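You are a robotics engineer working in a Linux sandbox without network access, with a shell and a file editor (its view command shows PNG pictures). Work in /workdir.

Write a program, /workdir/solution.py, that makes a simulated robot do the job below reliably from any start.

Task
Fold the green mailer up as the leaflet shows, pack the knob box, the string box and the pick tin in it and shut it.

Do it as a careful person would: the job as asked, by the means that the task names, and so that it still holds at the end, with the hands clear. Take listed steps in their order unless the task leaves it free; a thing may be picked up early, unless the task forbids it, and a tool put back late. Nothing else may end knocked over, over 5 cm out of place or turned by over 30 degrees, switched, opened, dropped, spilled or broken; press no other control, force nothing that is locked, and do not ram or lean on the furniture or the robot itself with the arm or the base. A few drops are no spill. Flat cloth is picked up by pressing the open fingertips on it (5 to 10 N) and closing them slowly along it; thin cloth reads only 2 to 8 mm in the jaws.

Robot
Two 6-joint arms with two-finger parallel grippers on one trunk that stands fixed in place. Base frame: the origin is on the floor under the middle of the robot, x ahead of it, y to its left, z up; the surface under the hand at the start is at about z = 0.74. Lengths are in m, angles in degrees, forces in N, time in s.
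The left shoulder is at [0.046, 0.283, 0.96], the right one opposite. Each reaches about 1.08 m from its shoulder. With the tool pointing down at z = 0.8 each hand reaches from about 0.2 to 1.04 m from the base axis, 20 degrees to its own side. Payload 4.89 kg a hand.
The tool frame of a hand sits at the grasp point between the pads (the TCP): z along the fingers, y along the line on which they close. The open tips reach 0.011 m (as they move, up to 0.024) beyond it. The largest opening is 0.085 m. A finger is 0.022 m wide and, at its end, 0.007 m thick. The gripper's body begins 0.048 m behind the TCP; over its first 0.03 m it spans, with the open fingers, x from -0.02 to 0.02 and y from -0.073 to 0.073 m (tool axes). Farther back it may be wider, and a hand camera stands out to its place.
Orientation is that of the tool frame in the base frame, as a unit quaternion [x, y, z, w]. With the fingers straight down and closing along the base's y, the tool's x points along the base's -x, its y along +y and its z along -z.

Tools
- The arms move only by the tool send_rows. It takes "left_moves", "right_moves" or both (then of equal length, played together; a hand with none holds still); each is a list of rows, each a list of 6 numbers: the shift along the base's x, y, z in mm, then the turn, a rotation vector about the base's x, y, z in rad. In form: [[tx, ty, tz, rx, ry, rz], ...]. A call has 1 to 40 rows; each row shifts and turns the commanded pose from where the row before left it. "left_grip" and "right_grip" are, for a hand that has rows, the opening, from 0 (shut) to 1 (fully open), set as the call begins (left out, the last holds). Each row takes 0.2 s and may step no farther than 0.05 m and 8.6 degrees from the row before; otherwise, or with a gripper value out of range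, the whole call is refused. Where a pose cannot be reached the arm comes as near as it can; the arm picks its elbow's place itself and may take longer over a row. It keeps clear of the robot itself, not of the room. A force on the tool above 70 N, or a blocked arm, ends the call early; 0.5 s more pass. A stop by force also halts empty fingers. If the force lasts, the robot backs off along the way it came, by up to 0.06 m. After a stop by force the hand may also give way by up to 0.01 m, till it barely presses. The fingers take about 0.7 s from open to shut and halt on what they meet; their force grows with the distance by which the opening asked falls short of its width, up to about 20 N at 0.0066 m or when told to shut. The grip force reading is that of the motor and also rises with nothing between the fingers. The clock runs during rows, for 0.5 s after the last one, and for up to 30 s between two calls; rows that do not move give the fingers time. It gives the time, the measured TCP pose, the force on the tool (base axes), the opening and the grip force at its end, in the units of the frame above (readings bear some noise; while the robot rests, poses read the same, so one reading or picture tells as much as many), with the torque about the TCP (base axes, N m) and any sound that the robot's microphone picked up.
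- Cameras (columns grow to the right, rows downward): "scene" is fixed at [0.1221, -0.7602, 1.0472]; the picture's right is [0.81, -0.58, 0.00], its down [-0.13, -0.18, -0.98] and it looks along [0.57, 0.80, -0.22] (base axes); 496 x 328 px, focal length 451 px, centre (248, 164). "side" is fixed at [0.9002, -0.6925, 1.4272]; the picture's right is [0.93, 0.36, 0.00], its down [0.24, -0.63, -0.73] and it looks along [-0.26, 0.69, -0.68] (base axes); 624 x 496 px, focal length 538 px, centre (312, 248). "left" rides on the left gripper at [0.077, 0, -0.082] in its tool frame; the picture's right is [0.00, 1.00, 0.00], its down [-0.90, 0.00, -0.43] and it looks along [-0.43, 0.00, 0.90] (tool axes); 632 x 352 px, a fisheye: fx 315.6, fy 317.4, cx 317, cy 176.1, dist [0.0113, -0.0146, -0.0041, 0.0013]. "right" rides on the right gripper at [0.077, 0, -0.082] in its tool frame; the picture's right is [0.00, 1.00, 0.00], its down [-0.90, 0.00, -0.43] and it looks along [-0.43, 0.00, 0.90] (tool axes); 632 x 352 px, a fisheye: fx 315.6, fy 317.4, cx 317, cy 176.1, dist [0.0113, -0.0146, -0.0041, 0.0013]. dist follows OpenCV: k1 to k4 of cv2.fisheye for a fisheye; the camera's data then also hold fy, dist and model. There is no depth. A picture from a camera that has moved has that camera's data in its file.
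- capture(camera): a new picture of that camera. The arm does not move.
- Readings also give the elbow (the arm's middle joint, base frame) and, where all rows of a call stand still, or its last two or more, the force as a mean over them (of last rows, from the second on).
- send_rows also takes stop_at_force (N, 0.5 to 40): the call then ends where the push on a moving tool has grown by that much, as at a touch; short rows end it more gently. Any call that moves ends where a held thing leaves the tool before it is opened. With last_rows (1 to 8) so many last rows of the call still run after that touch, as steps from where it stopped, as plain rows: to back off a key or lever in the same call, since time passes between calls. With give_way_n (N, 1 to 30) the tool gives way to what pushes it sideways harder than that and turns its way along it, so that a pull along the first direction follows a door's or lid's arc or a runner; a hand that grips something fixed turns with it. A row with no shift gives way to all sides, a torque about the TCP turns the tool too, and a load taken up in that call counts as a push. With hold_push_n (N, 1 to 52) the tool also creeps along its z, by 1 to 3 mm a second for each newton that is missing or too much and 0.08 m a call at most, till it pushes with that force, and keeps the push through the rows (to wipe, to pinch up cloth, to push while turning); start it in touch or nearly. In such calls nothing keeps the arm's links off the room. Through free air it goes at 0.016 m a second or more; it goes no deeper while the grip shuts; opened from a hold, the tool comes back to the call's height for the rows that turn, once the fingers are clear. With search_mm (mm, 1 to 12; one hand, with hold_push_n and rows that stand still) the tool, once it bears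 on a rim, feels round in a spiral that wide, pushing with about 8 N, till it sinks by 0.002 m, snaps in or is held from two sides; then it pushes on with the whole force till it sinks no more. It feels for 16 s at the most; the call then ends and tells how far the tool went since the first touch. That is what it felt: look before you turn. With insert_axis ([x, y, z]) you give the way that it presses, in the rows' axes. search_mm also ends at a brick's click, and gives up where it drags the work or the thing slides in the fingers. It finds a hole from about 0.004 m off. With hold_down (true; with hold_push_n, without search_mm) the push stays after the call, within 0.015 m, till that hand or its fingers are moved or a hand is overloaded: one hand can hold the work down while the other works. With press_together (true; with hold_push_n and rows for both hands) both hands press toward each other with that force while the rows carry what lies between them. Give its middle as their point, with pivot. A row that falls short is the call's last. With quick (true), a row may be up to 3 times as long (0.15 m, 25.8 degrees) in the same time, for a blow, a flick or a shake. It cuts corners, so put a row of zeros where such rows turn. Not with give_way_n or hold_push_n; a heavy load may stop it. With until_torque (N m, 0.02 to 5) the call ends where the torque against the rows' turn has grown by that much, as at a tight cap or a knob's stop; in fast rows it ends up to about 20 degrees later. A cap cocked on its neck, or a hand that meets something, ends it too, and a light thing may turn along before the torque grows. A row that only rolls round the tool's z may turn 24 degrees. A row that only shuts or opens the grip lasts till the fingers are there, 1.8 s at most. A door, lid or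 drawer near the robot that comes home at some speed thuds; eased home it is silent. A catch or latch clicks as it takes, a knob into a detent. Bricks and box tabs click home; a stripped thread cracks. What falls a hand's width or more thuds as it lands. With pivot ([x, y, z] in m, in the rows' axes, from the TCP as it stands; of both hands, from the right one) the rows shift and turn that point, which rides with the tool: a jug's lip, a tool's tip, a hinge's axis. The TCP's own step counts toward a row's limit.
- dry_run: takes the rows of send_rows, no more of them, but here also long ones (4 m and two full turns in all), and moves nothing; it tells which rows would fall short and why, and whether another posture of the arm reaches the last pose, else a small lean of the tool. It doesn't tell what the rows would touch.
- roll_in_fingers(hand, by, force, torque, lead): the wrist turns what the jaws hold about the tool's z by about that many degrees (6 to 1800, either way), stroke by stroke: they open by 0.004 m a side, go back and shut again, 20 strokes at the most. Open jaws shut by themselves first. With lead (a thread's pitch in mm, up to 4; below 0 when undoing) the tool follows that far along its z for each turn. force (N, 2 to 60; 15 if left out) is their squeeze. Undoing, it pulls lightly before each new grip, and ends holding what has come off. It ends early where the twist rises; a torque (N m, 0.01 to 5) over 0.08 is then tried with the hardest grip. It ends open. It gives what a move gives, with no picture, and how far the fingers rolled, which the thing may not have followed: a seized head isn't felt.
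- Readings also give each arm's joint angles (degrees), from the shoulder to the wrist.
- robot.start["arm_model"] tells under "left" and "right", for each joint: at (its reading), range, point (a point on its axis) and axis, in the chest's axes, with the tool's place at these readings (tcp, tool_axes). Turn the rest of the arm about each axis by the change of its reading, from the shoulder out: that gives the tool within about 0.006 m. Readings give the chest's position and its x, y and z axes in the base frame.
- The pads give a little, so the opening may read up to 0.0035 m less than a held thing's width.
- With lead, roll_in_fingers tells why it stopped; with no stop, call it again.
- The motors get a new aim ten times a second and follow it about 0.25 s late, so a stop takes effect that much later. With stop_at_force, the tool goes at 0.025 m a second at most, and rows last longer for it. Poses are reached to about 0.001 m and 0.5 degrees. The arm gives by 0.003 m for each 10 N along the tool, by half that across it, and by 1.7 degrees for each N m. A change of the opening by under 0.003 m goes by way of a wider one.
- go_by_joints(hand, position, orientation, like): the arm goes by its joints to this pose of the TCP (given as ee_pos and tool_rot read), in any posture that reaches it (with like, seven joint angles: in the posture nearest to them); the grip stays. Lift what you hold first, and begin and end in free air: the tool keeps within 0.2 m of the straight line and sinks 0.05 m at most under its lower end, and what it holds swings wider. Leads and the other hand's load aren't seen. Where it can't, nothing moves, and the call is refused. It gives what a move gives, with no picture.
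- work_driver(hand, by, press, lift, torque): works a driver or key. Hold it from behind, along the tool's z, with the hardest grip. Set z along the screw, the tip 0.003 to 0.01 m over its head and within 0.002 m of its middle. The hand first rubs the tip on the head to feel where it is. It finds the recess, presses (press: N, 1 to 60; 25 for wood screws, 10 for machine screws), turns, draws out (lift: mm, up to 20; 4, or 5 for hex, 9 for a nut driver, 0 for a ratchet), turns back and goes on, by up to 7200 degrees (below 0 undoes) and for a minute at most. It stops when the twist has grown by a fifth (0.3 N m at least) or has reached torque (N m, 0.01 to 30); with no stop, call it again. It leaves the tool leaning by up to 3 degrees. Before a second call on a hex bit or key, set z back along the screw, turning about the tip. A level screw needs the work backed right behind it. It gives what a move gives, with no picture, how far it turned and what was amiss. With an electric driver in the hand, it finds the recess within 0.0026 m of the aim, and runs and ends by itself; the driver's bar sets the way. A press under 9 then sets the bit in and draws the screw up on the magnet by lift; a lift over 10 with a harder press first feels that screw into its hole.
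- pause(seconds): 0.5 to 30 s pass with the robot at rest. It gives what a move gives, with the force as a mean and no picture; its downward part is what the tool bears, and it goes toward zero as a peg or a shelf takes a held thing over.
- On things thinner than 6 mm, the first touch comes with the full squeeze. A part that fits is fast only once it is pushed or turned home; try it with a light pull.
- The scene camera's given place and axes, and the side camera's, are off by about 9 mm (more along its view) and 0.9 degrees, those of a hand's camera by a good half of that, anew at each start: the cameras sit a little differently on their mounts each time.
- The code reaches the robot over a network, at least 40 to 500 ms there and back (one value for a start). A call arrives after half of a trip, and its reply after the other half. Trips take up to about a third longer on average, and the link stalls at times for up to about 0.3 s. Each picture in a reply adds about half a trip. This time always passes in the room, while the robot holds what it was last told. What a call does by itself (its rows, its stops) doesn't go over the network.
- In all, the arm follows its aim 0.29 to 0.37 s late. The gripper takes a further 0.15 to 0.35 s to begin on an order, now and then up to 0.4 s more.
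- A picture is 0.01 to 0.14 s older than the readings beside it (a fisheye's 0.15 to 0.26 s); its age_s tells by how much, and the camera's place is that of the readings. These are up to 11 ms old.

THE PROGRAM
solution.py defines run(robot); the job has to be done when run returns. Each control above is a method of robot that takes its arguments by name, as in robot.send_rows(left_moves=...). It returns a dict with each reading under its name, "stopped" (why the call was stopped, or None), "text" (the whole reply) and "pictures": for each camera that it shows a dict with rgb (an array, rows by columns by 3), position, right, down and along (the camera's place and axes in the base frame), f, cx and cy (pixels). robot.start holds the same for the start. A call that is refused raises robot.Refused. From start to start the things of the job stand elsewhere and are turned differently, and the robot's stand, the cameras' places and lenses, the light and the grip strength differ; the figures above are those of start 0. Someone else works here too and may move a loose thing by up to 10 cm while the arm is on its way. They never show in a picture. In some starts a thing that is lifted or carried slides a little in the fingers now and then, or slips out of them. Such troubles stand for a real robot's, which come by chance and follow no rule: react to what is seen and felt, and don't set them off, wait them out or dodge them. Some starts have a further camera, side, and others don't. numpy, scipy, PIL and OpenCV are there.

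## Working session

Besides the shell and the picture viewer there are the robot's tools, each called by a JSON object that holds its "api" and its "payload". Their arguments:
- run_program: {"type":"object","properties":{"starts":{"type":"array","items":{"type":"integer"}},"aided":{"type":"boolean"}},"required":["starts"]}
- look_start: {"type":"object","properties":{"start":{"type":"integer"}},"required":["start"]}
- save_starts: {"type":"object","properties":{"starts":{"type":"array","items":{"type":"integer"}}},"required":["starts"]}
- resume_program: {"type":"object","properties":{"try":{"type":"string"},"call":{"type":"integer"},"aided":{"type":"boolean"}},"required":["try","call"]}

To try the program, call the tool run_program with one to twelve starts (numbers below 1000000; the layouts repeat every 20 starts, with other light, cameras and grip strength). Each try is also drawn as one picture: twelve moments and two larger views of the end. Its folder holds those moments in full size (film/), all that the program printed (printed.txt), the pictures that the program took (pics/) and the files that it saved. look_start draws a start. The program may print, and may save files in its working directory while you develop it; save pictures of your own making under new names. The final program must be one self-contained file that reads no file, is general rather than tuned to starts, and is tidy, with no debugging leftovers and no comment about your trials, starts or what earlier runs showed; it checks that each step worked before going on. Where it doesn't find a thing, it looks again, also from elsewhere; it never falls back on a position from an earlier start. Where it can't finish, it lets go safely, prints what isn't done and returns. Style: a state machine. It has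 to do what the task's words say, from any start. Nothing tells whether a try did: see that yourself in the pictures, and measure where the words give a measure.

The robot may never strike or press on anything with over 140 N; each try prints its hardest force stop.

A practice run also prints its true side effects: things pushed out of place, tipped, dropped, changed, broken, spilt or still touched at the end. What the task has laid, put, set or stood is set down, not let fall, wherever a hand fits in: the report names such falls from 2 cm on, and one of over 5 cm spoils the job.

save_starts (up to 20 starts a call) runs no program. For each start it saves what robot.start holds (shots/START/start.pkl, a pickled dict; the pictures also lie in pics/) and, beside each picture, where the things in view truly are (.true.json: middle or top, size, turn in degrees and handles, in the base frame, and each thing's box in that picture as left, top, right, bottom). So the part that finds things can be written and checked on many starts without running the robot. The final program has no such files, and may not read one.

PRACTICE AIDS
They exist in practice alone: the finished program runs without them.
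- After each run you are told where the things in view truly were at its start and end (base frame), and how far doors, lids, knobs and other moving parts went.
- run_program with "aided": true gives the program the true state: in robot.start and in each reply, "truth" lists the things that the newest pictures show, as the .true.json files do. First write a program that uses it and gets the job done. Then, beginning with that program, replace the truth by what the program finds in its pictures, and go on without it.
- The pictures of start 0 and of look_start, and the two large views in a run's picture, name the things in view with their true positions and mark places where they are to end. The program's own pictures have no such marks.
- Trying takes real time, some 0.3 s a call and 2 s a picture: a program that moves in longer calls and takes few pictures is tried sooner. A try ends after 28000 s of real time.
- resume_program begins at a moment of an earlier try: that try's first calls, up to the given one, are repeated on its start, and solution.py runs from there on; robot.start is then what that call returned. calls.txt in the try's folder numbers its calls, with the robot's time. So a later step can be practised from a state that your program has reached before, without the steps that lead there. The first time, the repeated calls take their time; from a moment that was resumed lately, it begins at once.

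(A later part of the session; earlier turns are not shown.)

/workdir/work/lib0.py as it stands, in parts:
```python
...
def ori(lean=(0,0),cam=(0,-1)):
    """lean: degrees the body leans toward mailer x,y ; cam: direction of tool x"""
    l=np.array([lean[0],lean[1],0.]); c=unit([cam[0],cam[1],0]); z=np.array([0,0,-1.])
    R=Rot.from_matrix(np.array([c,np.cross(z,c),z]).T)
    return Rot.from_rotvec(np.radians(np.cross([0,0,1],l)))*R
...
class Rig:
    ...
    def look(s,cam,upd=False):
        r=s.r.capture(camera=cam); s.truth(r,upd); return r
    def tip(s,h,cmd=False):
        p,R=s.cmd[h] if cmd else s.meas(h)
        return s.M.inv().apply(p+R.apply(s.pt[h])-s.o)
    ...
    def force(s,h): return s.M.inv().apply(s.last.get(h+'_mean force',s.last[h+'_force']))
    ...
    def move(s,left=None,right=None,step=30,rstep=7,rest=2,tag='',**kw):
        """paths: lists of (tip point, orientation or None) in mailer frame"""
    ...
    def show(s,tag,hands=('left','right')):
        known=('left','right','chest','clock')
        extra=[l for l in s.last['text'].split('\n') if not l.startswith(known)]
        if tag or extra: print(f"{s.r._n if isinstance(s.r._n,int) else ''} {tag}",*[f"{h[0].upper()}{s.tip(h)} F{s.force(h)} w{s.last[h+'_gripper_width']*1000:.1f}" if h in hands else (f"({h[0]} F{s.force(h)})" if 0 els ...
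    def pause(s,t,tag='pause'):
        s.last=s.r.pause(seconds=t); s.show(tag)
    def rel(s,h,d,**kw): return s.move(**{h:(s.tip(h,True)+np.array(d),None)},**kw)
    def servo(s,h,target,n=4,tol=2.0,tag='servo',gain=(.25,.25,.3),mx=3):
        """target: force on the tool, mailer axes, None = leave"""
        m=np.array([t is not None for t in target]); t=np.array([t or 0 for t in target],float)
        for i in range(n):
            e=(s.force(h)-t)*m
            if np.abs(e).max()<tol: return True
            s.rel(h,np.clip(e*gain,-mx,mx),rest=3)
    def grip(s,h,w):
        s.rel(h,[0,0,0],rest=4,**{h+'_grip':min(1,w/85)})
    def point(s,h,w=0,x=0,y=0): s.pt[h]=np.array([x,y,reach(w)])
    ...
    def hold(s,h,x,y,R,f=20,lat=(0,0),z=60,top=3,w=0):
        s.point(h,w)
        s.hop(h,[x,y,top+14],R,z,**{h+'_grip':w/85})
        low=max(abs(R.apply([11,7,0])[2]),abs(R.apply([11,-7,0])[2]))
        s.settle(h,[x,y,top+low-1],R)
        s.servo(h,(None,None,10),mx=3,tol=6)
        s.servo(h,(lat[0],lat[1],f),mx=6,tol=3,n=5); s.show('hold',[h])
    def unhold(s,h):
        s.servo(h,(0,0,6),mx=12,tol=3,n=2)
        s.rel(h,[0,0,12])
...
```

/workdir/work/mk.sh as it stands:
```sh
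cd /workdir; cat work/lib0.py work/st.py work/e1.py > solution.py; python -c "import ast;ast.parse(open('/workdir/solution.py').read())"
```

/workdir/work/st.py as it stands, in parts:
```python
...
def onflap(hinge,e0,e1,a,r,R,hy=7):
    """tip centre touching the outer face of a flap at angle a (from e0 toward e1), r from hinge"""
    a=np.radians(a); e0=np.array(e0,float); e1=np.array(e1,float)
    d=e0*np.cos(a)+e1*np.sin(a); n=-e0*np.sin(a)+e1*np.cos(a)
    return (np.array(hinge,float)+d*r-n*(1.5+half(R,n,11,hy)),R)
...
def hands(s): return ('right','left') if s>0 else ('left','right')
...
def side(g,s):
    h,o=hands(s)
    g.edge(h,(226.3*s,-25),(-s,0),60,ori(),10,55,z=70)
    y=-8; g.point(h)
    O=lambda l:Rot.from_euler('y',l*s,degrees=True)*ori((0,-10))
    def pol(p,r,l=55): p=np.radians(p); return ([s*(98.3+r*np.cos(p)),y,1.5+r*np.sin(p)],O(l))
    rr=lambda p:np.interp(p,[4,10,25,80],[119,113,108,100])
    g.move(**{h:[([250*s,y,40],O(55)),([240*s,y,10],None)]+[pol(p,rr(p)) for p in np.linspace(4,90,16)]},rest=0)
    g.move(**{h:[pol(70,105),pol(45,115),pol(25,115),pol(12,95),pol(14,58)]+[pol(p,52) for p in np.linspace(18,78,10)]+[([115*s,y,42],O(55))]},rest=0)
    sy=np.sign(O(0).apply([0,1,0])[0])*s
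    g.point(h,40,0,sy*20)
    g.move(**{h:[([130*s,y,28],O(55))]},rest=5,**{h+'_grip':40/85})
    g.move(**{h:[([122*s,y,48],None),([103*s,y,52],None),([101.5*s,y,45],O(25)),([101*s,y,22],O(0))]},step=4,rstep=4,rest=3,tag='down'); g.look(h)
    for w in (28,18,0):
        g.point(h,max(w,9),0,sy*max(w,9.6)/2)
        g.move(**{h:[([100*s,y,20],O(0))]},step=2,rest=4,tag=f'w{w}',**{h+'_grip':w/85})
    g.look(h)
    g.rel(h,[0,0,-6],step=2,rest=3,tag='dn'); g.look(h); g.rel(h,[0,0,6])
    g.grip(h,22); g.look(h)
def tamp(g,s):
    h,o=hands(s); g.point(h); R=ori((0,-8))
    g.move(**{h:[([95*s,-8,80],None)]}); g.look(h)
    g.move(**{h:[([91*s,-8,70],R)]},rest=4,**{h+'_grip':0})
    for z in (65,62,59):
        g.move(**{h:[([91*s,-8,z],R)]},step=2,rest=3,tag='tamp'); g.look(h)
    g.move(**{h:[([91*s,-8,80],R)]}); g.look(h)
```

{"api": "resume_program", "payload": {"try": "025_start14", "call": 148, "aided": true}}

```text
start 14: the program ran to its end; ended at 383 s after 11 calls; force stops 0; side effects: parts box is still touched; picture: runs/026_start14/film.png
truly, at the start (base frame, m): green mailer middle [0.493, -0.163, 0.741], turned -82.0 degrees; knob box middle [0.46, 0.192, 0.751], turned -141.0 degrees; green mailer inside top [0.497, -0.163, 0.743], turned -82.0 degrees; string box middle [0.725, 0.044, 0.749], turned 26.0 degrees; pick tin middle [0.621, 0.091, 0.748], turned 115.0 degrees; green mailer right back ear middle [0.589, -0.268, 0.741], turned to 0.0 degrees (shut 90.0, open 0.0); green mailer right wall top middle [0.516, -0.324, 0.741], turned to -0.0 degrees (shut 90.0, open 0.0); green mailer right outer wall middle [0.511, -0.291, 0.741], turned to -0.0 degrees (shut 90.0, open 0.0); green mailer right lid wing middle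 [0.669, -0.248, 0.741], turned to 0.0 degrees (shut 90.0, open 0.0); green mailer right inner wall middle [0.521, -0.357, 0.741], turned to -0.0 degrees (shut 90.0, open 0.0); green mailer back wall middle [0.574, -0.151, 0.741], turned to -0.0 degrees (shut 90.0, open 0.0); green mailer right front ear middle [0.43, -0.291, 0.741], turned to -0.0 degrees (shut 90.0, open 0.0); green mailer lid middle [0.653, -0.14, 0.741], turned to -0.0 degrees (shut 90.0, open 0.0); saddle bridge middle [0.61, 0.283, 0.747], turned -87.0 degrees; tailpiece middle [0.61, 0.22, 0.746], turned -93.0 degrees; dome knob middle [0.71, 0.283, 0.749], turned -90.0 degrees
truly, at the end (base frame, m): green mailer middle [0.484, -0.162, 0.741], turned -84.0 degrees; knob box middle [0.46, 0.192, 0.751], turned -141.0 degrees; green mailer inside top [0.488, -0.162, 0.743], turned -84.0 degrees; string box middle [0.725, 0.044, 0.749], turned 26.0 degrees; pick tin middle [0.621, 0.091, 0.748], turned 115.0 degrees; green mailer right wall top middle [0.495, -0.257, 0.802], turned to 94.2 degrees (shut 90.0, open 0.0); green mailer front wall middle [0.434, -0.168, 0.772], turned to 91.2 degrees (shut 90.0, open 0.0); green mailer left front ear middle [0.446, -0.072, 0.77], turned to 92.2 degrees (shut 90.0, open 0.0); green mailer right lid wing middle [0.547, -0.265, 0.853], turned to -0.0 degrees (shut 90.0, open 0.0); green mailer left back ear middle [0.502, -0.064, 0.77], turned to 89.4 degrees (shut 90.0, open 0.0); green mailer right inner wall middle [0.495, -0.253, 0.772], turned to 85.1 degrees (shut 90.0, open 0.0); green mailer right outer wall middle [0.495, -0.26, 0.772], turned to 89.6 degrees (shut 90.0, open 0.0); green mailer right front ear middle [0.467, -0.26, 0.77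], turned to 89.5 degrees (shut 90.0, open 0.0); green mailer back wall middle [0.535, -0.156, 0.772], turned to 90.2 degrees (shut 90.0, open 0.0); green mailer right back ear middle [0.524, -0.253, 0.77], turned to 89.6 degrees (shut 90.0, open 0.0); green mailer left outer wall middle [0.47, -0.034, 0.742], turned to 0.1 degrees (shut 90.0, open 0.0)
truly, parts that move: green mailer right back ear turns from 90 (shut) to 0 (open) degrees: 0 at the start, 0 to 92.9 on the way, 89.6 at the end; green mailer right wall top turns from 90 (shut) to 0 (open) degrees: -0 at the start, -0 to 98.8 on the way, 94.2 at the end; green mailer right outer wall turns from 90 (shut) to 0 (open) degrees: -0 at the start, -0.1 to 90.4 on the way, 89.6 at the end; green mailer right lid wing turns from 90 (shut) to 0 (open) degrees: 0 at the start, 0 to 0 on the way, -0 at the end; green mailer right inner wall turns from 90 (shut) to 0 (open) degrees: -0 at the start, -0 to 110.1 on the way, 85.1 at the end; green mailer back wall turns from 90 (shut) to 0 (open) degrees: -0 at the start, -0 to 90.2 on the way, 90.2 at the end; green mailer right front ear turns from 90 (shut) to 0 (open) degrees: -0 at the start, -0 to 91.4 on the way, 89.5 at the end; green mailer lid turns from 90 (shut) to 0 (open) degrees: -0 at the start, -0 to 1 on the way, 0.9 at the end
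  T M[0. 0. 1.] yaw -84.0 tilt 0 F=91.2 B=90.2 lFE=92.2 rFE=89.5 lBE=89.4 rBE=89.5 rO=89.7 rT=74.7 rI=104.4
  T  
5 tamp  R[92.2 -7.8 65.8] F[ 0.5 -0.6  3.6] w0.0 heard: click
  T  rT=81.2 rI=98.0
7 tamp  R[91.2 -7.9 64.8] F[ 0.9 -3.1 10.6] w0.0
  T  rFE=90.0 rBE=90.0 rO=90.4 rT=88.1 rI=91.3
9 tamp  R[91.1 -7.8 64.2] F[ 0.9 -2.7 15.8] w0.0
  T  rT=94.3 rI=85.0
  T  rFE=89.5 rO=89.6
```

```bash
cd /workdir; python - <<'EOF'
p='work/st.py'; s=open(p).read()
s=s.replace("    g.rel(h,[0,0,-6],step=2,rest=3,tag='dn'); g.look(h); g.rel(h,[0,0,6])\n","").replace("for z in (65,62,59):","for z in (65,62):")
open(p,'w').write(s)
EOF
cat > work/e1.py <<'EOF'
def run(robot):
    g=Rig(robot); g.unhold('left')
    g.move(left=[([-35,-30,90],ori((-8,-20))),([-200,-30,90],ori())])
    g.hold('right',32,-8,ori((8,-14)),35,(4,0),z=80); g.look('left',True)
    side(g,-1); tamp(g,-1)
    g.unhold('right'); g.move(left=[([-220,-60,120],ori())],right=[([32,-30,90],ori((8,-20))),([220,-60,120],ori())]); g.look('side',True)
EOF
sh work/mk.sh
```

```text
(no output)
```

{"api": "resume_program", "payload": {"try": "026_start14", "call": 159, "aided": true}}

```text
start 14: the program ran to its end; ended at 483 s after 47 calls; force stops 0; side effects: none; picture: runs/027_start14/film.png
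truly, at the start (base frame, m): green mailer middle [0.493, -0.163, 0.741], turned -82.0 degrees; knob box middle [0.46, 0.192, 0.751], turned -141.0 degrees; green mailer inside top [0.497, -0.163, 0.743], turned -82.0 degrees; string box middle [0.725, 0.044, 0.749], turned 26.0 degrees; pick tin middle [0.621, 0.091, 0.748], turned 115.0 degrees; green mailer right back ear middle [0.589, -0.268, 0.741], turned to 0.0 degrees (shut 90.0, open 0.0); green mailer right wall top middle [0.516, -0.324, 0.741], turned to -0.0 degrees (shut 90.0, open 0.0); green mailer right outer wall middle [0.511, -0.291, 0.741], turned to -0.0 degrees (shut 90.0, open 0.0); green mailer right lid wing middle [0.669, -0.248, 0.741], turned to 0.0 degrees (shut 90.0, open 0.0); green mailer right inner wall middle [0.521, -0.357, 0.741], turned to -0.0 degrees (shut 90.0, open 0.0); green mailer back wall middle [0.574, -0.151, 0.741], turned to -0.0 degrees (shut 90.0, open 0.0); green mailer right front ear middle [0.43, -0.291, 0.741], turned to -0.0 degrees (shut 90.0, open 0.0); green mailer lid middle [0.653, -0.14, 0.741], turned to -0.0 degrees (shut 90.0, open 0.0); saddle bridge middle [0.61, 0.283, 0.747], turned -87.0 degrees; tailpiece middle [0.61, 0.22, 0.746], turned -93.0 degrees; dome knob middle [0.71, 0.283, 0.749], turned -90.0 degrees
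truly, at the end (base frame, m): green mailer middle [0.485, -0.161, 0.741], turned -84.0 degrees; knob box middle [0.463, 0.168, 0.751], turned -141.0 degrees; green mailer inside top [0.489, -0.161, 0.743], turned -84.0 degrees; string box middle [0.725, 0.044, 0.749], turned 26.0 degrees; pick tin middle [0.621, 0.091, 0.748], turned 115.0 degrees; green mailer right lid wing middle [0.548, -0.264, 0.853], turned to -0.0 degrees (shut 90.0, open 0.0); green mailer right wall top middle [0.495, -0.256, 0.802], turned to 94.0 degrees (shut 90.0, open 0.0); green mailer left wall top middle [0.475, -0.066, 0.803], turned to 80.5 degrees (shut 90.0, open 0.0); green mailer left lid wing middle [0.524, -0.047, 0.852], turned to 0.4 degrees (shut 90.0, open 0.0); green mailer right outer wall middle [0.496, -0.259, 0.772], turned to 89.6 degrees (shut 90.0, open 0.0); green mailer left outer wall middle [0.474, -0.063, 0.772], turned to 89.6 degrees (shut 90.0, open 0.0); green mailer right inner wall middle [0.495, -0.252, 0.772], turned to 85.3 degrees (shut 90.0, open 0.0); green mailer left inner wall middle [0.475, -0.07, 0.774], turned to 98.7 degrees (shut 90.0, open 0.0); green mailer left back ear middle [0.503, -0.063, 0.771], turned to 89.5 degrees (shut 90.0, open 0.0); green mailer tuck flap middle [0.525, -0.157, 0.927], turned to 24.5 degrees (shut 90.0, open 0.0); green mailer front wall middle [0.434, -0.167, 0.772], turned to 91.1 degrees (shut 90.0, open 0.0)
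truly, parts that move: green mailer right back ear turns from 90 (shut) to 0 (open) degrees: 0 at the start, 0 to 89.6 on the way, 89.5 at the end; green mailer right wall top turns from 90 (shut) to 0 (open) degrees: -0 at the start, -0 to 94.3 on the way, 94 at the end; green mailer right outer wall turns from 90 (shut) to 0 (open) degrees: -0 at the start, -0 to 90.4 on the way, 89.6 at the end; green mailer right lid wing turns from 90 (shut) to 0 (open) degrees: 0 at the start, 0 to 0 on the way, -0 at the end; green mailer right inner wall turns from 90 (shut) to 0 (open) degrees: -0 at the start, -0 to 104.4 on the way, 85.3 at the end; green mailer back wall turns from 90 (shut) to 0 (open) degrees: -0 at the start, -0 to 90.2 on the way, 90.1 at the end; green mailer right front ear turns from 90 (shut) to 0 (open) degrees: -0 at the start, -0 to 90 on the way, 89.5 at the end; green mailer lid turns from 90 (shut) to 0 (open) degrees: -0 at the start, -0 to 0.9 on the way, 0.7 at the end
  T M[0. 0. 1.] yaw -84.0 tilt 0 F=91.2 B=90.2 LID=0.7 lFE=92.2 lBE=89.4 rO=89.6 lT=1.0 rT=94.2 rI=85.1
11 hold  R[31.  -7.5  5. ] F[ 3.5 -0.7 34. ] w0.0
  T M[0. 0. 1.] yaw -83.0 tilt 0 rBE=89.6
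21 edge L[-230.5  -24.1   -0.1] F[-9.2 -1.8  2.3] w0.2 
22 arc L[-203.2  -24.3   50.5] F[-2.6 -1.3  1.1] w0.2 
27 down L[-100.1   -6.4   20.6] F[ 0.7 -0.3  1.2] w39.8 
  T M[ 1.  -0.1  1. ] yaw -84.0 tilt 0 lO=89.3 lT=98.0 lI=46.4
29 w28 L[-99.5  -6.1  20.1] F[-4.1 -1.8  3.7] w27.1 
30 w18 L[-98.3  -5.9  20.5] F[2.5 0.7 1.4] w21.2 
31 w0 L[-99.4  -5.7  21.4] F[-2.4 -0.9  5.2] w9.5 
  T  lFE=89.5 lO=90.0 lT=71.1 lI=109.0
  T M[0. 0. 1.] yaw -84.0 tilt 0 lT=77.6 lI=101.6
  T  lI=101.1
38 tamp L[-88.2  -5.3  65.8] F[3.1 1.2 2.4] w0.0 
  T  lT=80.4 lI=98.9
40 tamp L[-87.3  -5.6  64.2] F[ 5.2 -0.1  7.2] w0.0 
  T  
  T  
  T  TF=24.5
```

```bash
cd /workdir; python - <<'EOF'
p='work/st.py'; s=open(p).read()
s=s[:s.index('def tamp')]+'''def tamp(g,s):
    h,o=hands(s); g.point(h); R=ori((0,-10),(s,0))
    g.move(**{h:[([95*s,-8,80],None),([130*s,-30,85],None),([130*s,-30,85],R),([93*s,-15,80],R),([93*s,-15,70],R)]},rest=4)
    g.grip(h,0)
    for z in (66,64,62,60):
        r=g.move(**{h:[([93*s,-15,z],R)]},step=2,rest=3,tag='tamp')
        if g.force(h)[2]>9: break
    g.move(**{h:[([93*s,-15,80],R)]}); g.look(h)
def rimhold(g,s):
    g.hold(hands(s)[0],103*s,-3,ori((25*s,0),(s,0)),30,z=85,w=70,top=60)
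def wing(g,s,amax=175):
    h,o=hands(s); g.point(h)
    def f(a): return onflap([87.1*s,51.6,112],[s,0,0],[0,-1,0],a,38,ori((55*s,np.interp(a,[0,90],[5,-25]))))
    R=f(-25)[1]
    g.move(**{h:[([200*s,-30,130],ori((30*s,0))),([200*s,95,125],R),([125*s,95,115],R)]+[f(a) for a in np.linspace(-25,amax,22)]},tag='wM',rest=3,**{h+'_grip':0}); g.look('side')
    g.move(**{h:[f(a) for a in np.linspace(amax,70,8)]+[([170*s,0,120],None)]}); g.look('side',True)
def lidpt(l,t,rho,R):
    C=np.array([0,51.6-99.8*np.sin(np.radians(l)),62.4+99.8*np.cos(np.radians(l))])
    return onflap(C+[30,0,0],[0,0,1],[0,-1,0],l+t,rho,R)
def shut(g):
    h='right'; g.point(h); O=lambda l:ori((15,l))
    g.move(right=[([180,0,240],O(0)),([30,70,240],O(0)),lidpt(-8,24,42,O(0))]+[lidpt(l,30,42,O(0)) for l in np.linspace(0,50,8)],right_grip=0,tag='l50',rest=3); g.look('side')
    g.move(right=[lidpt(l,32,42,O(0)) for l in np.linspace(50,87,8)],tag='l87',rest=3); g.look('side')
    g.move(right=[lidpt(l,t,40,O(a)) for l,t,a in((87,45,-10),(86,60,-20),(83,75,-30),(77,90,-35))],step=5,tag='t90',rest=3); g.look('side')
    g.move(right=[lidpt(l,t,r,O(-35)) for l,t,r in((68,95,35),(60,99,30),(50,105,25))],step=5,tag='rise',rest=3); g.look('side')
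    g.move(right=[lidpt(l,t,r,O(-35)) for l,t,r in((50,122,25),)],step=3,tag='in',rest=3); g.look('side')
    g.move(right=[lidpt(l,t,r,O(-35)) for l,t,r in((60,122,25),(70,122,25))],step=3,tag='down',rest=3); g.look('side')
    g.rel(h,[0,-25,5],step=4); g.look('side')
    g.move(right=[([30,-75,125],O(0)),([30,-30,125],O(0)),([30,-30,75],O(0))],step=8,tag='press',rest=3); g.look('side')
    for z in (68,65,62): g.move(right=[([30,-30,z],O(0))],step=2,tag='press',rest=3); g.look('side')
    g.move(right=[([30,-30,130],O(0))],step=5); g.pause(5); g.look('side')
'''
open(p,'w').write(s)
EOF
cat > work/e1.py <<'EOF'
def run(robot):
    g=Rig(robot); g.move(left=[([-130,-30,100],ori((0,-10)))]); tamp(g,-1)
    rimhold(g,-1); g.look('side',True); wing(g,1)
    g.move(right=[([190,-20,110],ori((25,0),(1,0)))]); rimhold(g,1); g.rel('left',[-10,0,25],left_grip=1); wing(g,-1)
    g.move(left=[([-190,-20,110],ori((-25,0),(-1,0)))]); rimhold(g,-1); g.rel('right',[10,0,25],right_grip=1); g.look('side',True)
    shut(g)
EOF
sh work/mk.sh
```

```text
(no output)
```

{"api": "resume_program", "payload": {"try": "027_start14", "call": 206, "aided": true}}

```text
start 14: the program ran to its end; ended at 655 s after 78 calls; force stops 0; side effects: none; picture: runs/028_start14/film.png
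truly, at the start (base frame, m): green mailer middle [0.493, -0.163, 0.741], turned -82.0 degrees; knob box middle [0.46, 0.192, 0.751], turned -141.0 degrees; green mailer inside top [0.497, -0.163, 0.743], turned -82.0 degrees; string box middle [0.725, 0.044, 0.749], turned 26.0 degrees; pick tin middle [0.621, 0.091, 0.748], turned 115.0 degrees; green mailer right back ear middle [0.589, -0.268, 0.741], turned to 0.0 degrees (shut 90.0, open 0.0); green mailer right wall top middle [0.516, -0.324, 0.741], turned to -0.0 degrees (shut 90.0, open 0.0); green mailer right outer wall middle [0.511, -0.291, 0.741], turned to -0.0 degrees (shut 90.0, open 0.0); green mailer right lid wing middle [0.669, -0.248, 0.741], turned to 0.0 degrees (shut 90.0, open 0.0); green mailer right inner wall middle [0.521, -0.357, 0.741], turned to -0.0 degrees (shut 90.0, open 0.0); green mailer back wall middle [0.574, -0.151, 0.741], turned to -0.0 degrees (shut 90.0, open 0.0); green mailer right front ear middle [0.43, -0.291, 0.741], turned to -0.0 degrees (shut 90.0, open 0.0); green mailer lid middle [0.653, -0.14, 0.741], turned to -0.0 degrees (shut 90.0, open 0.0); saddle bridge middle [0.61, 0.283, 0.747], turned -87.0 degrees; tailpiece middle [0.61, 0.22, 0.746], turned -93.0 degrees; dome knob middle [0.71, 0.283, 0.749], turned -90.0 degrees
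truly, at the end (base frame, m): green mailer middle [0.585, -0.205, 0.793], turned -102.0 degrees; knob box middle [0.463, 0.168, 0.751], turned -141.0 degrees; string box middle [0.725, 0.044, 0.749], turned 26.0 degrees; pick tin middle [0.621, 0.091, 0.748], turned 115.0 degrees; green mailer lid middle [0.488, -0.185, 0.813], turned to 38.7 degrees (shut 90.0, open 0.0); green mailer left lid wing middle [0.51, -0.078, 0.814], turned to -2.7 degrees (shut 90.0, open 0.0); green mailer back wall middle [0.556, -0.199, 0.845], turned to 91.3 degrees (shut 90.0, open 0.0); green mailer left wall top middle [0.545, -0.1, 0.794], turned to 94.6 degrees (shut 90.0, open 0.0); green mailer right lid wing middle [0.466, -0.292, 0.814], turned to -2.9 degrees (shut 90.0, open 0.0); green mailer tuck flap middle [0.433, -0.174, 0.762], turned to 10.8 degrees (shut 90.0, open 0.0); green mailer right wall top middle [0.507, -0.286, 0.794], turned to 94.9 degrees (shut 90.0, open 0.0); green mailer left outer wall middle [0.575, -0.102, 0.794], turned to 89.6 degrees (shut 90.0, open 0.0); green mailer left inner wall middle [0.574, -0.109, 0.794], turned to 84.7 degrees (shut 90.0, open 0.0); green mailer right inner wall middle [0.537, -0.288, 0.794], turned to 84.4 degrees (shut 90.0, open 0.0); green mailer right outer wall middle [0.535, -0.295, 0.794], turned to 89.6 degrees (shut 90.0, open 0.0); green mailer front wall middle [0.554, -0.199, 0.743], turned to 91.2 degrees (shut 90.0, open 0.0)
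truly, parts that move: green mailer right back ear turns from 90 (shut) to 0 (open) degrees: 0 at the start, 0 to 0 on the way, 0 at the end; green mailer right wall top turns from 90 (shut) to 0 (open) degrees: -0 at the start, -0 to 95.1 on the way, 94.9 at the end; green mailer right outer wall turns from 90 (shut) to 0 (open) degrees: -0 at the start, -0 to 90.4 on the way, 89.6 at the end; green mailer right lid wing turns from 90 (shut) to 0 (open) degrees: 0 at the start, -23.3 to 53.7 on the way, -2.9 at the end; green mailer right inner wall turns from 90 (shut) to 0 (open) degrees: -0 at the start, -0 to 89.5 on the way, 84.4 at the end; green mailer back wall turns from 90 (shut) to 0 (open) degrees: -0 at the start, -0 to 91.3 on the way, 91.3 at the end; green mailer right front ear turns from 90 (shut) to 0 (open) degrees: -0 at the start, -0 to -0 on the way, -0 at the end; green mailer lid turns from 90 (shut) to 0 (open) degrees: -0 at the start, -0.1 to 85.6 on the way, 38.7 at the end
  T M[0. 0. 1.] yaw -84.0 tilt 0 TF=24.5 lFE=89.5 lBE=89.5 lO=89.6 rO=89.6 lT=80.5 rT=94.0 lI=98.7 rI=85.3
5 tamp L[-91.5 -14.4  65.5] F[0.1 0.1 0.2] w0.1 
6 tamp L[-91.5 -14.3  65.1] F[-0.3 -0.3  3.4] w0.1 
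7 tamp L[-91.6 -14.2  64.4] F[-0.  -2.6  7.7] w0.1 
8 tamp L[-91.2 -14.2  63.9] F[-0.2 -3.4 11. ] w0.1 
  T  F=91.1 B=90.1 lT=88.3 lI=91.0
18 hold L[-102.3    0.8   54.7] F[-1.2  1.3 27.5] w74.8 
  T M[0. 0. 1.] yaw -90.0 tilt 0 lW=-2.2
21 restore L[-98.2 -17.7  42. ] F[-0.2  0.2 -0.2] w70.5 
22 wMagain  R[ 59.4  37.7 119.5] F[33.4 -4.  20.6] w0.2
  T M[-6. -3.  5.] yaw -95.0 tilt 2 LID=20.6 lW=-14.0 rW=21.8 lFE=91.2 lBE=91.2 lO=90.5
  T M[0. 0. 1.] yaw -107.0 tilt 0 B=91.3 LID=7.8 lW=-0.8 rW=8.3 lFE=89.9 lBE=89.5 lO=89.6
35 hold  R[105.    6.1  51. ] F[ 1.5  1.5 27.7] w74.1
38 wM L[-50.9  34.9 111.9] F[-0.   0.1  0.1] w0.1 
  T M[ 5.8 -8.7  1. ] yaw -78.0 tilt 0 B=90.7 lW=0.3 rW=28.3 lT=87.1 rT=91.6 rI=87.7
  T M[0. 0. 1.] yaw -78.0 tilt 0 
52 hold L[-104.9   -1.4   33. ] F[-1.1  0.5  0.8] w70.7 
  T M[0. 0. 1.] yaw -90.0 tilt 0 lW=26.9 rW=26.3 lT=86.4 rT=89.9 lI=92.9 rI=89.5
55 l50  R[ 31.5 -62.6 140. ] F[-1.9  0.5  8.1] w0.2
  T M[ 8. -5.  6.] yaw -94.0 tilt 4 LID=40.6 TF=46.1 lW=16.9 rW=17.3 lFE=89.4 lT=90.8 rT=90.5 lI=88.5
57 l87  R[ 29.8 -86.6  55.8] F[-0.2  0.1  1.9] w0.2
  T M[18.  3.  7.] yaw -99.0 tilt 6 LID=85.6 TF=33.4 lW=-25.5 rW=-23.3 lT=94.3 rT=95.1 lI=85.0
59 t90  R[ 29.5 -61.5  47.5] F[-0.  -0.   0.2] w0.2
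  T M[40. 81. 52.] yaw -102.0 tilt 81 LID=45.5 TF=25.8 lW=-2.8 rW=-2.9 rI=84.4
61 rise  R[ 30.6 -40.1 106.8] F[ 0.2  0.5 -0.1] w0.2
  T  B=91.3
63 in  R[ 30.5 -35.8 103.6] F[-0.   0.2  0.1] w0.2
  T  
65 down  R[ 30.6 -45.2  69.2] F[-0.2  0.1 -0.2] w0.2
  T  
  T  
69 press  R[ 29.1 -21.1  73.6] F[-0.1 -0.1  2.6] w0.2
  T M[43. 94. 53.] yaw -102.0 tilt 87 LID=39.5 TF=18.3
71 press  R[ 29.  -19.9  67.4] F[-0.4 -0.9  4.5] w0.2
  T M[ 44. 101.  53.] yaw -102.0 tilt 90 LID=35.8 TF=12.8
73 press  R[ 28.3 -20.2  64.4] F[ 0.4 -0.9  5.1] w0.2
  T M[ 45. 102.  53.] yaw -102.0 tilt 90 LID=37.1 TF=8.6
75 press  R[ 28.3 -19.5  61.2] F[-0.1 -0.9  5.2] w0.2
  T M[ 45. 103.  53.] yaw -102.0 tilt 90 LID=39.5 TF=1.5
78 pause L[-102.3  -45.9   32.7] F[0.1 0.  0. ] w69.9 R[ 29.4 -19.6 128.2] F[-0.  -0.2 -0. ] w0.2
  T M[ 45. 104.  53.] yaw -102.0 tilt 89 LID=38.7 TF=10.8
```

```bash
cd /workdir; grep -i -c click runs/027_start14/printed.txt runs/028_start14/printed.txt; python - <<'EOF'
p='work/st.py'; s=open(p).read()
s=s.replace("ori((25*s,0),(s,0)),30,z=85,w=70,top=60)","ori((22*s,0),(s,0)),30,z=85,w=70,top=61)")
s+='''
def pinch(g,s):
    h,o=hands(s); g.point(h,9); R=ori((0,-18))
    g.move(**{h:[([190*s,-50,100],R),([95*s,-38,80],R),([95*s,-26,40],R)]},**{h+'_grip':.4})
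    g.grip(h,0); g.servo(h,(0,0,20),mx=5); g.show('pinch',[h])
def unpinch(g,s):
    h,o=hands(s); g.servo(h,(0,0,0),mx=8,n=2); g.grip(h,30)
    g.move(**{h:[([95*s,-38,80],None),([190*s,-50,100],None)]})
'''
open(p,'w').write(s)
EOF
cat > work/e1.py <<'EOF'
def run(robot):
    g=Rig(robot); g.move(left=[([-190,-50,100],None)])
    pinch(g,-1); g.look('side',True); wing(g,1)
    pinch(g,1); unpinch(g,-1); g.look('side',True); wing(g,-1)
    g.move(left=[([-190,-20,110],ori((-25,0),(-1,0)))]); rimhold(g,-1); unpinch(g,1); g.look('side',True)
    shut(g)
EOF
sh work/mk.sh; sed -n '215,217p' runs/028_start14/calls.txt
```

```text
runs/027_start14/printed.txt:0
runs/028_start14/printed.txt:0
215 502.3 s capture
216 505.1 s send_rows
217 506.7 s send_rows
```

{"api": "resume_program", "payload": {"try": "028_start14", "call": 215, "aided": true}}

```text
start 14: the program ran to its end; ended at 654 s after 65 calls; force stops 0; side effects: parts box left side is still touched; parts box left roll is still touched; picture: runs/029_start14/film.png
truly, at the start (base frame, m): green mailer middle [0.493, -0.163, 0.741], turned -82.0 degrees; knob box middle [0.46, 0.192, 0.751], turned -141.0 degrees; green mailer inside top [0.497, -0.163, 0.743], turned -82.0 degrees; string box middle [0.725, 0.044, 0.749], turned 26.0 degrees; pick tin middle [0.621, 0.091, 0.748], turned 115.0 degrees; green mailer right back ear middle [0.589, -0.268, 0.741], turned to 0.0 degrees (shut 90.0, open 0.0); green mailer right wall top middle [0.516, -0.324, 0.741], turned to -0.0 degrees (shut 90.0, open 0.0); green mailer right outer wall middle [0.511, -0.291, 0.741], turned to -0.0 degrees (shut 90.0, open 0.0); green mailer right lid wing middle [0.669, -0.248, 0.741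], turned to 0.0 degrees (shut 90.0, open 0.0); green mailer right inner wall middle [0.521, -0.357, 0.741], turned to -0.0 degrees (shut 90.0, open 0.0); green mailer back wall middle [0.574, -0.151, 0.741], turned to -0.0 degrees (shut 90.0, open 0.0); green mailer right front ear middle [0.43, -0.291, 0.741], turned to -0.0 degrees (shut 90.0, open 0.0); green mailer lid middle [0.653, -0.14, 0.741], turned to -0.0 degrees (shut 90.0, open 0.0); saddle bridge middle [0.61, 0.283, 0.747], turned -87.0 degrees; tailpiece middle [0.61, 0.22, 0.746], turned -93.0 degrees; dome knob middle [0.71, 0.283, 0.749], turned -90.0 degrees
truly, at the end (base frame, m): green mailer middle [0.493, -0.166, 0.741], turned -81.0 degrees; knob box middle [0.463, 0.168, 0.751], turned -141.0 degrees; string box middle [0.725, 0.044, 0.749], turned 26.0 degrees; pick tin middle [0.621, 0.091, 0.748], turned 115.0 degrees; green mailer left wall top middle [0.478, -0.072, 0.803], turned to 89.0 degrees (shut 90.0, open 0.0); green mailer left lid wing middle [0.476, -0.08, 0.813], turned to 88.9 degrees (shut 90.0, open 0.0); green mailer left outer wall middle [0.478, -0.069, 0.772], turned to 90.4 degrees (shut 90.0, open 0.0); green mailer left inner wall middle [0.479, -0.076, 0.773], turned to 90.4 degrees (shut 90.0, open 0.0); green mailer tuck flap middle [0.435, -0.174, 0.866], turned to 20.8 degrees (shut 90.0, open 0.0); green mailer lid middle [0.502, -0.164, 0.831], turned to 54.0 degrees (shut 90.0, open 0.0); green mailer right lid wing middle [0.502, -0.251, 0.813], turned to 91.7 degrees (shut 90.0, open 0.0); green mailer right wall top middle [0.507, -0.26, 0.802], turned to 93.4 degrees (shut 90.0, open 0.0); green mailer front wall middle [0.442, -0.173, 0.772],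 turned to 91.2 degrees (shut 90.0, open 0.0); green mailer back wall middle [0.543, -0.158, 0.772], turned to 91.3 degrees (shut 90.0, open 0.0); green mailer right inner wall middle [0.506, -0.256, 0.772], turned to 85.9 degrees (shut 90.0, open 0.0); green mailer right outer wall middle [0.507, -0.263, 0.772], turned to 89.6 degrees (shut 90.0, open 0.0)
truly, parts that move: green mailer right back ear turns from 90 (shut) to 0 (open) degrees: 0 at the start, 0 to 89.5 on the way, 89.5 at the end; green mailer right wall top turns from 90 (shut) to 0 (open) degrees: -0 at the start, -0 to 94.8 on the way, 93.4 at the end; green mailer right outer wall turns from 90 (shut) to 0 (open) degrees: -0 at the start, -0 to 90.3 on the way, 89.6 at the end; green mailer right lid wing turns from 90 (shut) to 0 (open) degrees: 0 at the start, 0 to 167.2 on the way, 91.7 at the end; green mailer right inner wall turns from 90 (shut) to 0 (open) degrees: -0 at the start, -0 to 86.6 on the way, 85.9 at the end; green mailer back wall turns from 90 (shut) to 0 (open) degrees: -0 at the start, -0 to 91.3 on the way, 91.3 at the end; green mailer right front ear turns from 90 (shut) to 0 (open) degrees: -0 at the start, -0 to -0 on the way, -0 at the end; green mailer lid turns from 90 (shut) to 0 (open) degrees: -0 at the start, -3 to 87.5 on the way, 54 at the end
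  T M[0. 0. 1.] yaw -84.0 tilt 0 F=91.1 B=90.1 TF=24.4 lBE=89.4 lO=89.5 lT=88.3 rT=94.0 lI=91.0
8 pinch L[-91.9 -28.1  41.1] F[-0.6 -2.2 19.5] w9.8 
  T M[0. 0. 2.] yaw -84.0 tilt 0 lO=90.0 rO=89.6 lI=92.3
10 wM  R[ 48.2  36.1 111. ] F[ 0.8 -0.9  0.1] w0.0
  T M[0. 0. 3.] yaw -84.0 tilt 1 LID=-3.0 rW=166.7 lT=89.0 lI=91.4 rI=85.6
  T M[0. 0. 2.] yaw -84.0 tilt 0 B=88.5 rW=91.9
18 pinch  R[ 95.1 -25.6  39.7] F[-0.4 -1.8 19.3] w9.8
  T  LID=-1.4 lO=89.5 rT=94.8 lI=90.4
24 wM L[-49.4  35.3 111.2] F[-1.2 -0.9  0.2] w0.1 
  T M[0.1 1.  2. ] yaw -84.0 tilt 0 LID=-2.7 lW=160.9
  T M[0. 0. 2.] yaw -84.0 tilt 0 B=87.6 LID=-1.4 lW=88.8
36 hold L[-102.7   -1.1   59.4] F[-2.1 -3.  31.1] w72.3 
  T M[0. 0. 1.] yaw -84.0 tilt 0 lBE=90.0 lO=90.4 rT=93.5
42 l50  R[ 28.4 -62.9 141.1] F[-0.6  0.5  0.9] w0.0
  T M[0. 0. 1.] yaw -85.0 tilt 0 B=91.3 LID=45.2 TF=34.9
44 l87  R[ 26.8 -87.9  56.4] F[ 0.3 -0.5  1. ] w0.0
  T  LID=85.0 TF=32.0
46 t90  R[ 27.1 -65.6  49.4] F[ 0.3 -4.8  3.2] w0.0
  T M[1.7 6.9 1. ] yaw -81.0 tilt 0 LID=86.9 TF=41.0
48 rise  R[ 27.6 -42.  108.4] F[ 0.  -0.4  0.4] w0.0
  T  B=90.7 LID=66.5 TF=26.8
50 in  R[ 27.8 -37.8 103.9] F[-0.4 -0.7  0.8] w0.0
  T  LID=69.1
52 down  R[ 29.2 -46.4  70.6] F[ 0.4 -0.   1.1] w0.0
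  T  LID=85.4
  T  LID=81.6
56 press  R[ 29.2 -16.4  73.2] F[0.4 0.5 1.3] w0.0
  T  LID=82.9 TF=25.5
58 press  R[ 28.7 -16.6  66.7] F[0.  0.9 1.9] w0.0
  T  LID=87.3
60 press  R[ 28.5 -16.7  66. ] F[0.1 0.2 6.5] w0.0
  T  TF=23.3
62 press  R[ 28.6 -16.7  65.6] F[ 0.1 -1.4 12.6] w0.0
  T  TF=20.8
65 pause L[-102.4    0.6   58.2] F[-1.6  1.8 26.4] w73.2 R[ 29.2 -17.2 129.7] F[-0.  -0.1  0. ] w0.0
  T M[2.7 6.8 1. ] yaw -81.0 tilt 0 B=91.3 LID=54.0
```

```bash
cd /workdir; cat > work/e1.py <<'EOF'
def run(robot):
    g=Rig(robot); h='right'; O=lambda l:ori((15,l)); X=-30
    g.point('left',70); g.servo('left',(-2,0,40))
    E=lambda sl,r,l:onflap([X,-53,63],[0,-1,0],[0,0,-1],sl,r,O(l))
    def lp(l,t,r,a): p,R=lidpt(l,t,r,O(a)); p[0]=X; return p,R
    g.move(right=[E(30,36,0),E(45,36,0),E(60,35,-10)],step=5,tag='s60',rest=3); g.look('side')
    for sl,r,l in((70,31,-20),(76,27,-25),(80,22,-30),(84,15,-35)):
        g.move(right=[E(sl,r,l)],step=3,tag=f's{sl}',rest=3); g.look('side')
    g.move(right=[lp(*q,-35) for q in((60,99,42),(50,105,38))],step=5,tag='rise',rest=3); g.look('side')
    g.move(right=[lp(50,122,32,-35)],step=3,tag='in',rest=3); g.look('side')
    g.move(right=[lp(58,122,30,-35),lp(66,122,28,-35)],step=3,tag='down',rest=3); g.look('side')
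    g.rel(h,[0,-25,5],step=4); g.look('side')
    g.move(right=[([X,-75,125],O(0)),([X,-20,135],O(0)),([X,-30,75],O(0))],step=8,tag='press',rest=3); g.look('side')
    for z in (68,65,62): g.move(right=[([X,-30,z],O(0))],step=2,tag='press',rest=3); g.look('side')
    g.move(right=[([X,-30,130],O(0))],step=5); g.pause(5); g.look('side')
EOF
sh work/mk.sh; sed -n '259,261p' runs/029_start14/calls.txt
```

```text
259 609.8 s capture
260 613.3 s send_rows
261 613.7 s capture
```

{"api": "resume_program", "payload": {"try": "029_start14", "call": 259, "aided": true}}

```text
start 14: the program ran to its end; ended at 674 s after 33 calls; force stops 0; side effects: parts box left side is still touched; parts box left roll is still touched; picture: runs/030_start14/film.png
truly, at the start (base frame, m): green mailer middle [0.493, -0.163, 0.741], turned -82.0 degrees; knob box middle [0.46, 0.192, 0.751], turned -141.0 degrees; green mailer inside top [0.497, -0.163, 0.743], turned -82.0 degrees; string box middle [0.725, 0.044, 0.749], turned 26.0 degrees; pick tin middle [0.621, 0.091, 0.748], turned 115.0 degrees; green mailer right back ear middle [0.589, -0.268, 0.741], turned to 0.0 degrees (shut 90.0, open 0.0); green mailer right wall top middle [0.516, -0.324, 0.741], turned to -0.0 degrees (shut 90.0, open 0.0); green mailer right outer wall middle [0.511, -0.291, 0.741], turned to -0.0 degrees (shut 90.0, open 0.0); green mailer right lid wing middle [0.669, -0.248, 0.741], turned to 0.0 degrees (shut 90.0, open 0.0); green mailer right inner wall middle [0.521, -0.357, 0.741], turned to -0.0 degrees (shut 90.0, open 0.0); green mailer back wall middle [0.574, -0.151, 0.741], turned to -0.0 degrees (shut 90.0, open 0.0); green mailer right front ear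 middle [0.43, -0.291, 0.741], turned to -0.0 degrees (shut 90.0, open 0.0); green mailer lid middle [0.653, -0.14, 0.741], turned to -0.0 degrees (shut 90.0, open 0.0); saddle bridge middle [0.61, 0.283, 0.747], turned -87.0 degrees; tailpiece middle [0.61, 0.22, 0.746], turned -93.0 degrees; dome knob middle [0.71, 0.283, 0.749], turned -90.0 degrees
truly, at the end (base frame, m): green mailer middle [0.491, -0.165, 0.741], turned -81.0 degrees; knob box middle [0.463, 0.168, 0.751], turned -141.0 degrees; string box middle [0.725, 0.044, 0.749], turned 26.0 degrees; pick tin middle [0.621, 0.091, 0.748], turned 115.0 degrees; green mailer left wall top middle [0.477, -0.072, 0.802], turned to 89.0 degrees (shut 90.0, open 0.0); green mailer left lid wing middle [0.476, -0.079, 0.813], turned to 88.9 degrees (shut 90.0, open 0.0); green mailer left outer wall middle [0.477, -0.068, 0.772], turned to 90.4 degrees (shut 90.0, open 0.0); green mailer left inner wall middle [0.478, -0.075, 0.773], turned to 90.3 degrees (shut 90.0, open 0.0); green mailer tuck flap middle [0.435, -0.174, 0.864], turned to 26.9 degrees (shut 90.0, open 0.0); green mailer lid middle [0.501, -0.164, 0.831], turned to 54.5 degrees (shut 90.0, open 0.0); green mailer front wall middle [0.441, -0.173, 0.772], turned to 91.2 degrees (shut 90.0, open 0.0); green mailer back wall middle [0.542, -0.158, 0.772], turned to 90.4 degrees (shut 90.0, open 0.0); green mailer right wall top middle [0.506, -0.259, 0.802], turned to 93.3 degrees (shut 90.0, open 0.0); green mailer right inner wall middle [0.505, -0.256, 0.772], turned to 86.0 degrees (shut 90.0, open 0.0); tailpiece middle [0.61, 0.22, 0.746], turned -93.0 degrees; saddle bridge middle [0.61, 0.283, 0.747], turned -87.0 degrees
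truly, parts that move: green mailer right back ear turns from 90 (shut) to 0 (open) degrees: 0 at the start, 0 to 0 on the way, 0 at the end; green mailer right wall top turns from 90 (shut) to 0 (open) degrees: -0 at the start, -0 to 94.8 on the way, 93.3 at the end; green mailer right outer wall turns from 90 (shut) to 0 (open) degrees: -0 at the start, -0 to 90.3 on the way, 89.6 at the end; green mailer right lid wing turns from 90 (shut) to 0 (open) degrees: 0 at the start, 0 to 167.2 on the way, 91.7 at the end; green mailer right inner wall turns from 90 (shut) to 0 (open) degrees: -0 at the start, -0 to 86.6 on the way, 86 at the end; green mailer back wall turns from 90 (shut) to 0 (open) degrees: -0 at the start, -0 to 91.3 on the way, 90.4 at the end; green mailer right front ear turns from 90 (shut) to 0 (open) degrees: -0 at the start, -0 to -0 on the way, -0 at the end; green mailer lid turns from 90 (shut) to 0 (open) degrees: -0 at the start, -3 to 88.1 on the way, 54.5 at the end
  T M[0. 0. 1.] yaw -85.0 tilt 0 F=91.1 LID=85.0 TF=32.0 lW=89.1 rW=91.8 lBE=90.0 lO=90.4 lT=88.9 rT=93.4 lI=90.4 rI=85.9
6 s60  R[-28.  -80.9  40.9] F[ 0.2 -7.9 13.7] w0.2
  T M[0.1 1.  1. ] yaw -84.0 tilt 0 B=91.3 LID=85.8 TF=54.7 lBE=89.5 lO=89.9
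8 s70  R[-27.1 -77.   38.1] F[  1.3 -12.7   9. ] w0.2
  T M[0.3 3.  1. ] yaw -84.0 tilt 0 LID=85.3 TF=59.2
10 s76  R[-27.1 -74.1  38. ] F[  4.  -10.8   3.9] w0.2
  T M[0.3 4.  1. ] yaw -83.0 tilt 0 TF=61.1
12 s80  R[-27.7 -69.9  42. ] F[ 1.5 -6.7  1. ] w0.2
  T M[0.4 5.  2. ] yaw -83.0 tilt 0 
14 s84  R[-27.6 -67.3  48.6] F[-0.4 -4.5  1.7] w0.2
  T M[0.5 6.  1. ] yaw -82.0 tilt 0 B=89.1 LID=86.7 TF=52.0 lBE=90.0 lO=90.4
16 rise  R[-27.4 -48.3  95.4] F[-0.1 -0.4  0.9] w0.2
  T  LID=72.7 TF=37.5
18 in  R[-28.3 -40.3  95.2] F[ 0.1 -1.   1. ] w0.2
  T  LID=74.4 TF=36.5
20 down  R[-29.8 -47.4  72.6] F[ 0.5 -0.6  1.2] w0.2
  T  LID=84.9
  T M[1.5 5.9 1. ] yaw -82.0 tilt 0 B=89.6 LID=76.8 TF=36.0
24 press  R[-28.7 -29.8  74.6] F[ 0.5 -0.1  1.2] w0.2
  T  LID=84.2 TF=34.2
26 press  R[-28.1 -29.3  67.7] F[-1.1 -0.5  2.5] w0.2
  T  B=90.3 LID=87.6 TF=33.2
28 press  R[-27.9 -29.4  67. ] F[ 0.1 -1.7  9.2] w0.2
  T  TF=28.2
30 press  R[-27.7 -29.5  66.2] F[ 2.1 -5.  15.5] w0.2
  T  LID=88.1 TF=23.1
33 pause L[-103.5   -2.    56.8] F[-2.1  5.1 34.4] w74.4 R[-29.4 -30.6 129.4] F[-0.  -0.   0.1] w0.2
  T M[1.4 4.9 1. ] yaw -81.0 tilt 0 LID=54.5 TF=26.9
```

```bash
cd /workdir; python - <<'EOF'
p='work/st.py'; s=open(p).read()
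i=s.index('def lidpt'); j=s.index('def pinch')
s=s[:i]+'''def shut(g,t0=24):
    h='right'; W=34; X=0; O=lambda l:ori((0,-l),(1,0)); sy=np.sign(O(0).apply([0,1,0])[1])
    dv=lambda a:np.array([0,-np.sin(np.radians(a)),np.cos(np.radians(a))]); L=np.array([X,50.5,62.4])
    P=lambda l,t,r,e:(L+99.8*dv(l)+r*dv(l+t)+1.5*dv(l+t-90),O(e))
    Q=lambda l,u,e:(L+u*dv(l)+1.5*dv(l-90),O(e))
    g.point(h,W,0,-sy*W/2)
    g.move(right=[([190,0,240],O(0)),([X,62,240],O(0)),([X,62,192],O(0)),([X,46,192],O(0))],right_grip=W/85)
    g.move(right=[([X,34,188],O(0)),P(8,60,30,5),P(8,75,28,5)],step=3,tag='t75',rest=3); g.look('side')
    g.move(right=[P(10,90,27,5),P(20,100,27,5),P(35,108,27,10),P(50,117,27,15)],step=4,tag='l50',rest=3); g.look('side')
    g.move(right=[P(60,117,27,25),P(68,117,27,33)],step=3,tag='l68',rest=3); g.look('side')
    g.point(h,W,0,sy*W/2); print(g.tip(h,True))
    g.move(right=[Q(70,72,15),Q(74,84,0)],step=3,rstep=4,tag='l74',rest=3); g.look('side')
    g.move(right=[Q(86,84,0)],step=3,tag='l86',rest=3); g.look('side')
    for z in (65,62,59): g.move(right=[([X,-33,z],O(0))],step=2,tag='press',rest=3); g.look('side')
    g.move(right=[([X,-33,130],O(0))],step=5); g.look('side'); g.pause(10); g.look('side')
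'''+s[j:]
open(p,'w').write(s)
EOF
cat > work/e1.py <<'EOF'
def run(robot):
    g=Rig(robot); shut(g)
EOF
sh work/mk.sh; sed -n '254,256p' runs/029_start14/calls.txt
```

```text
254 599.2 s send_rows
255 599.6 s capture
256 605.7 s send_rows
```

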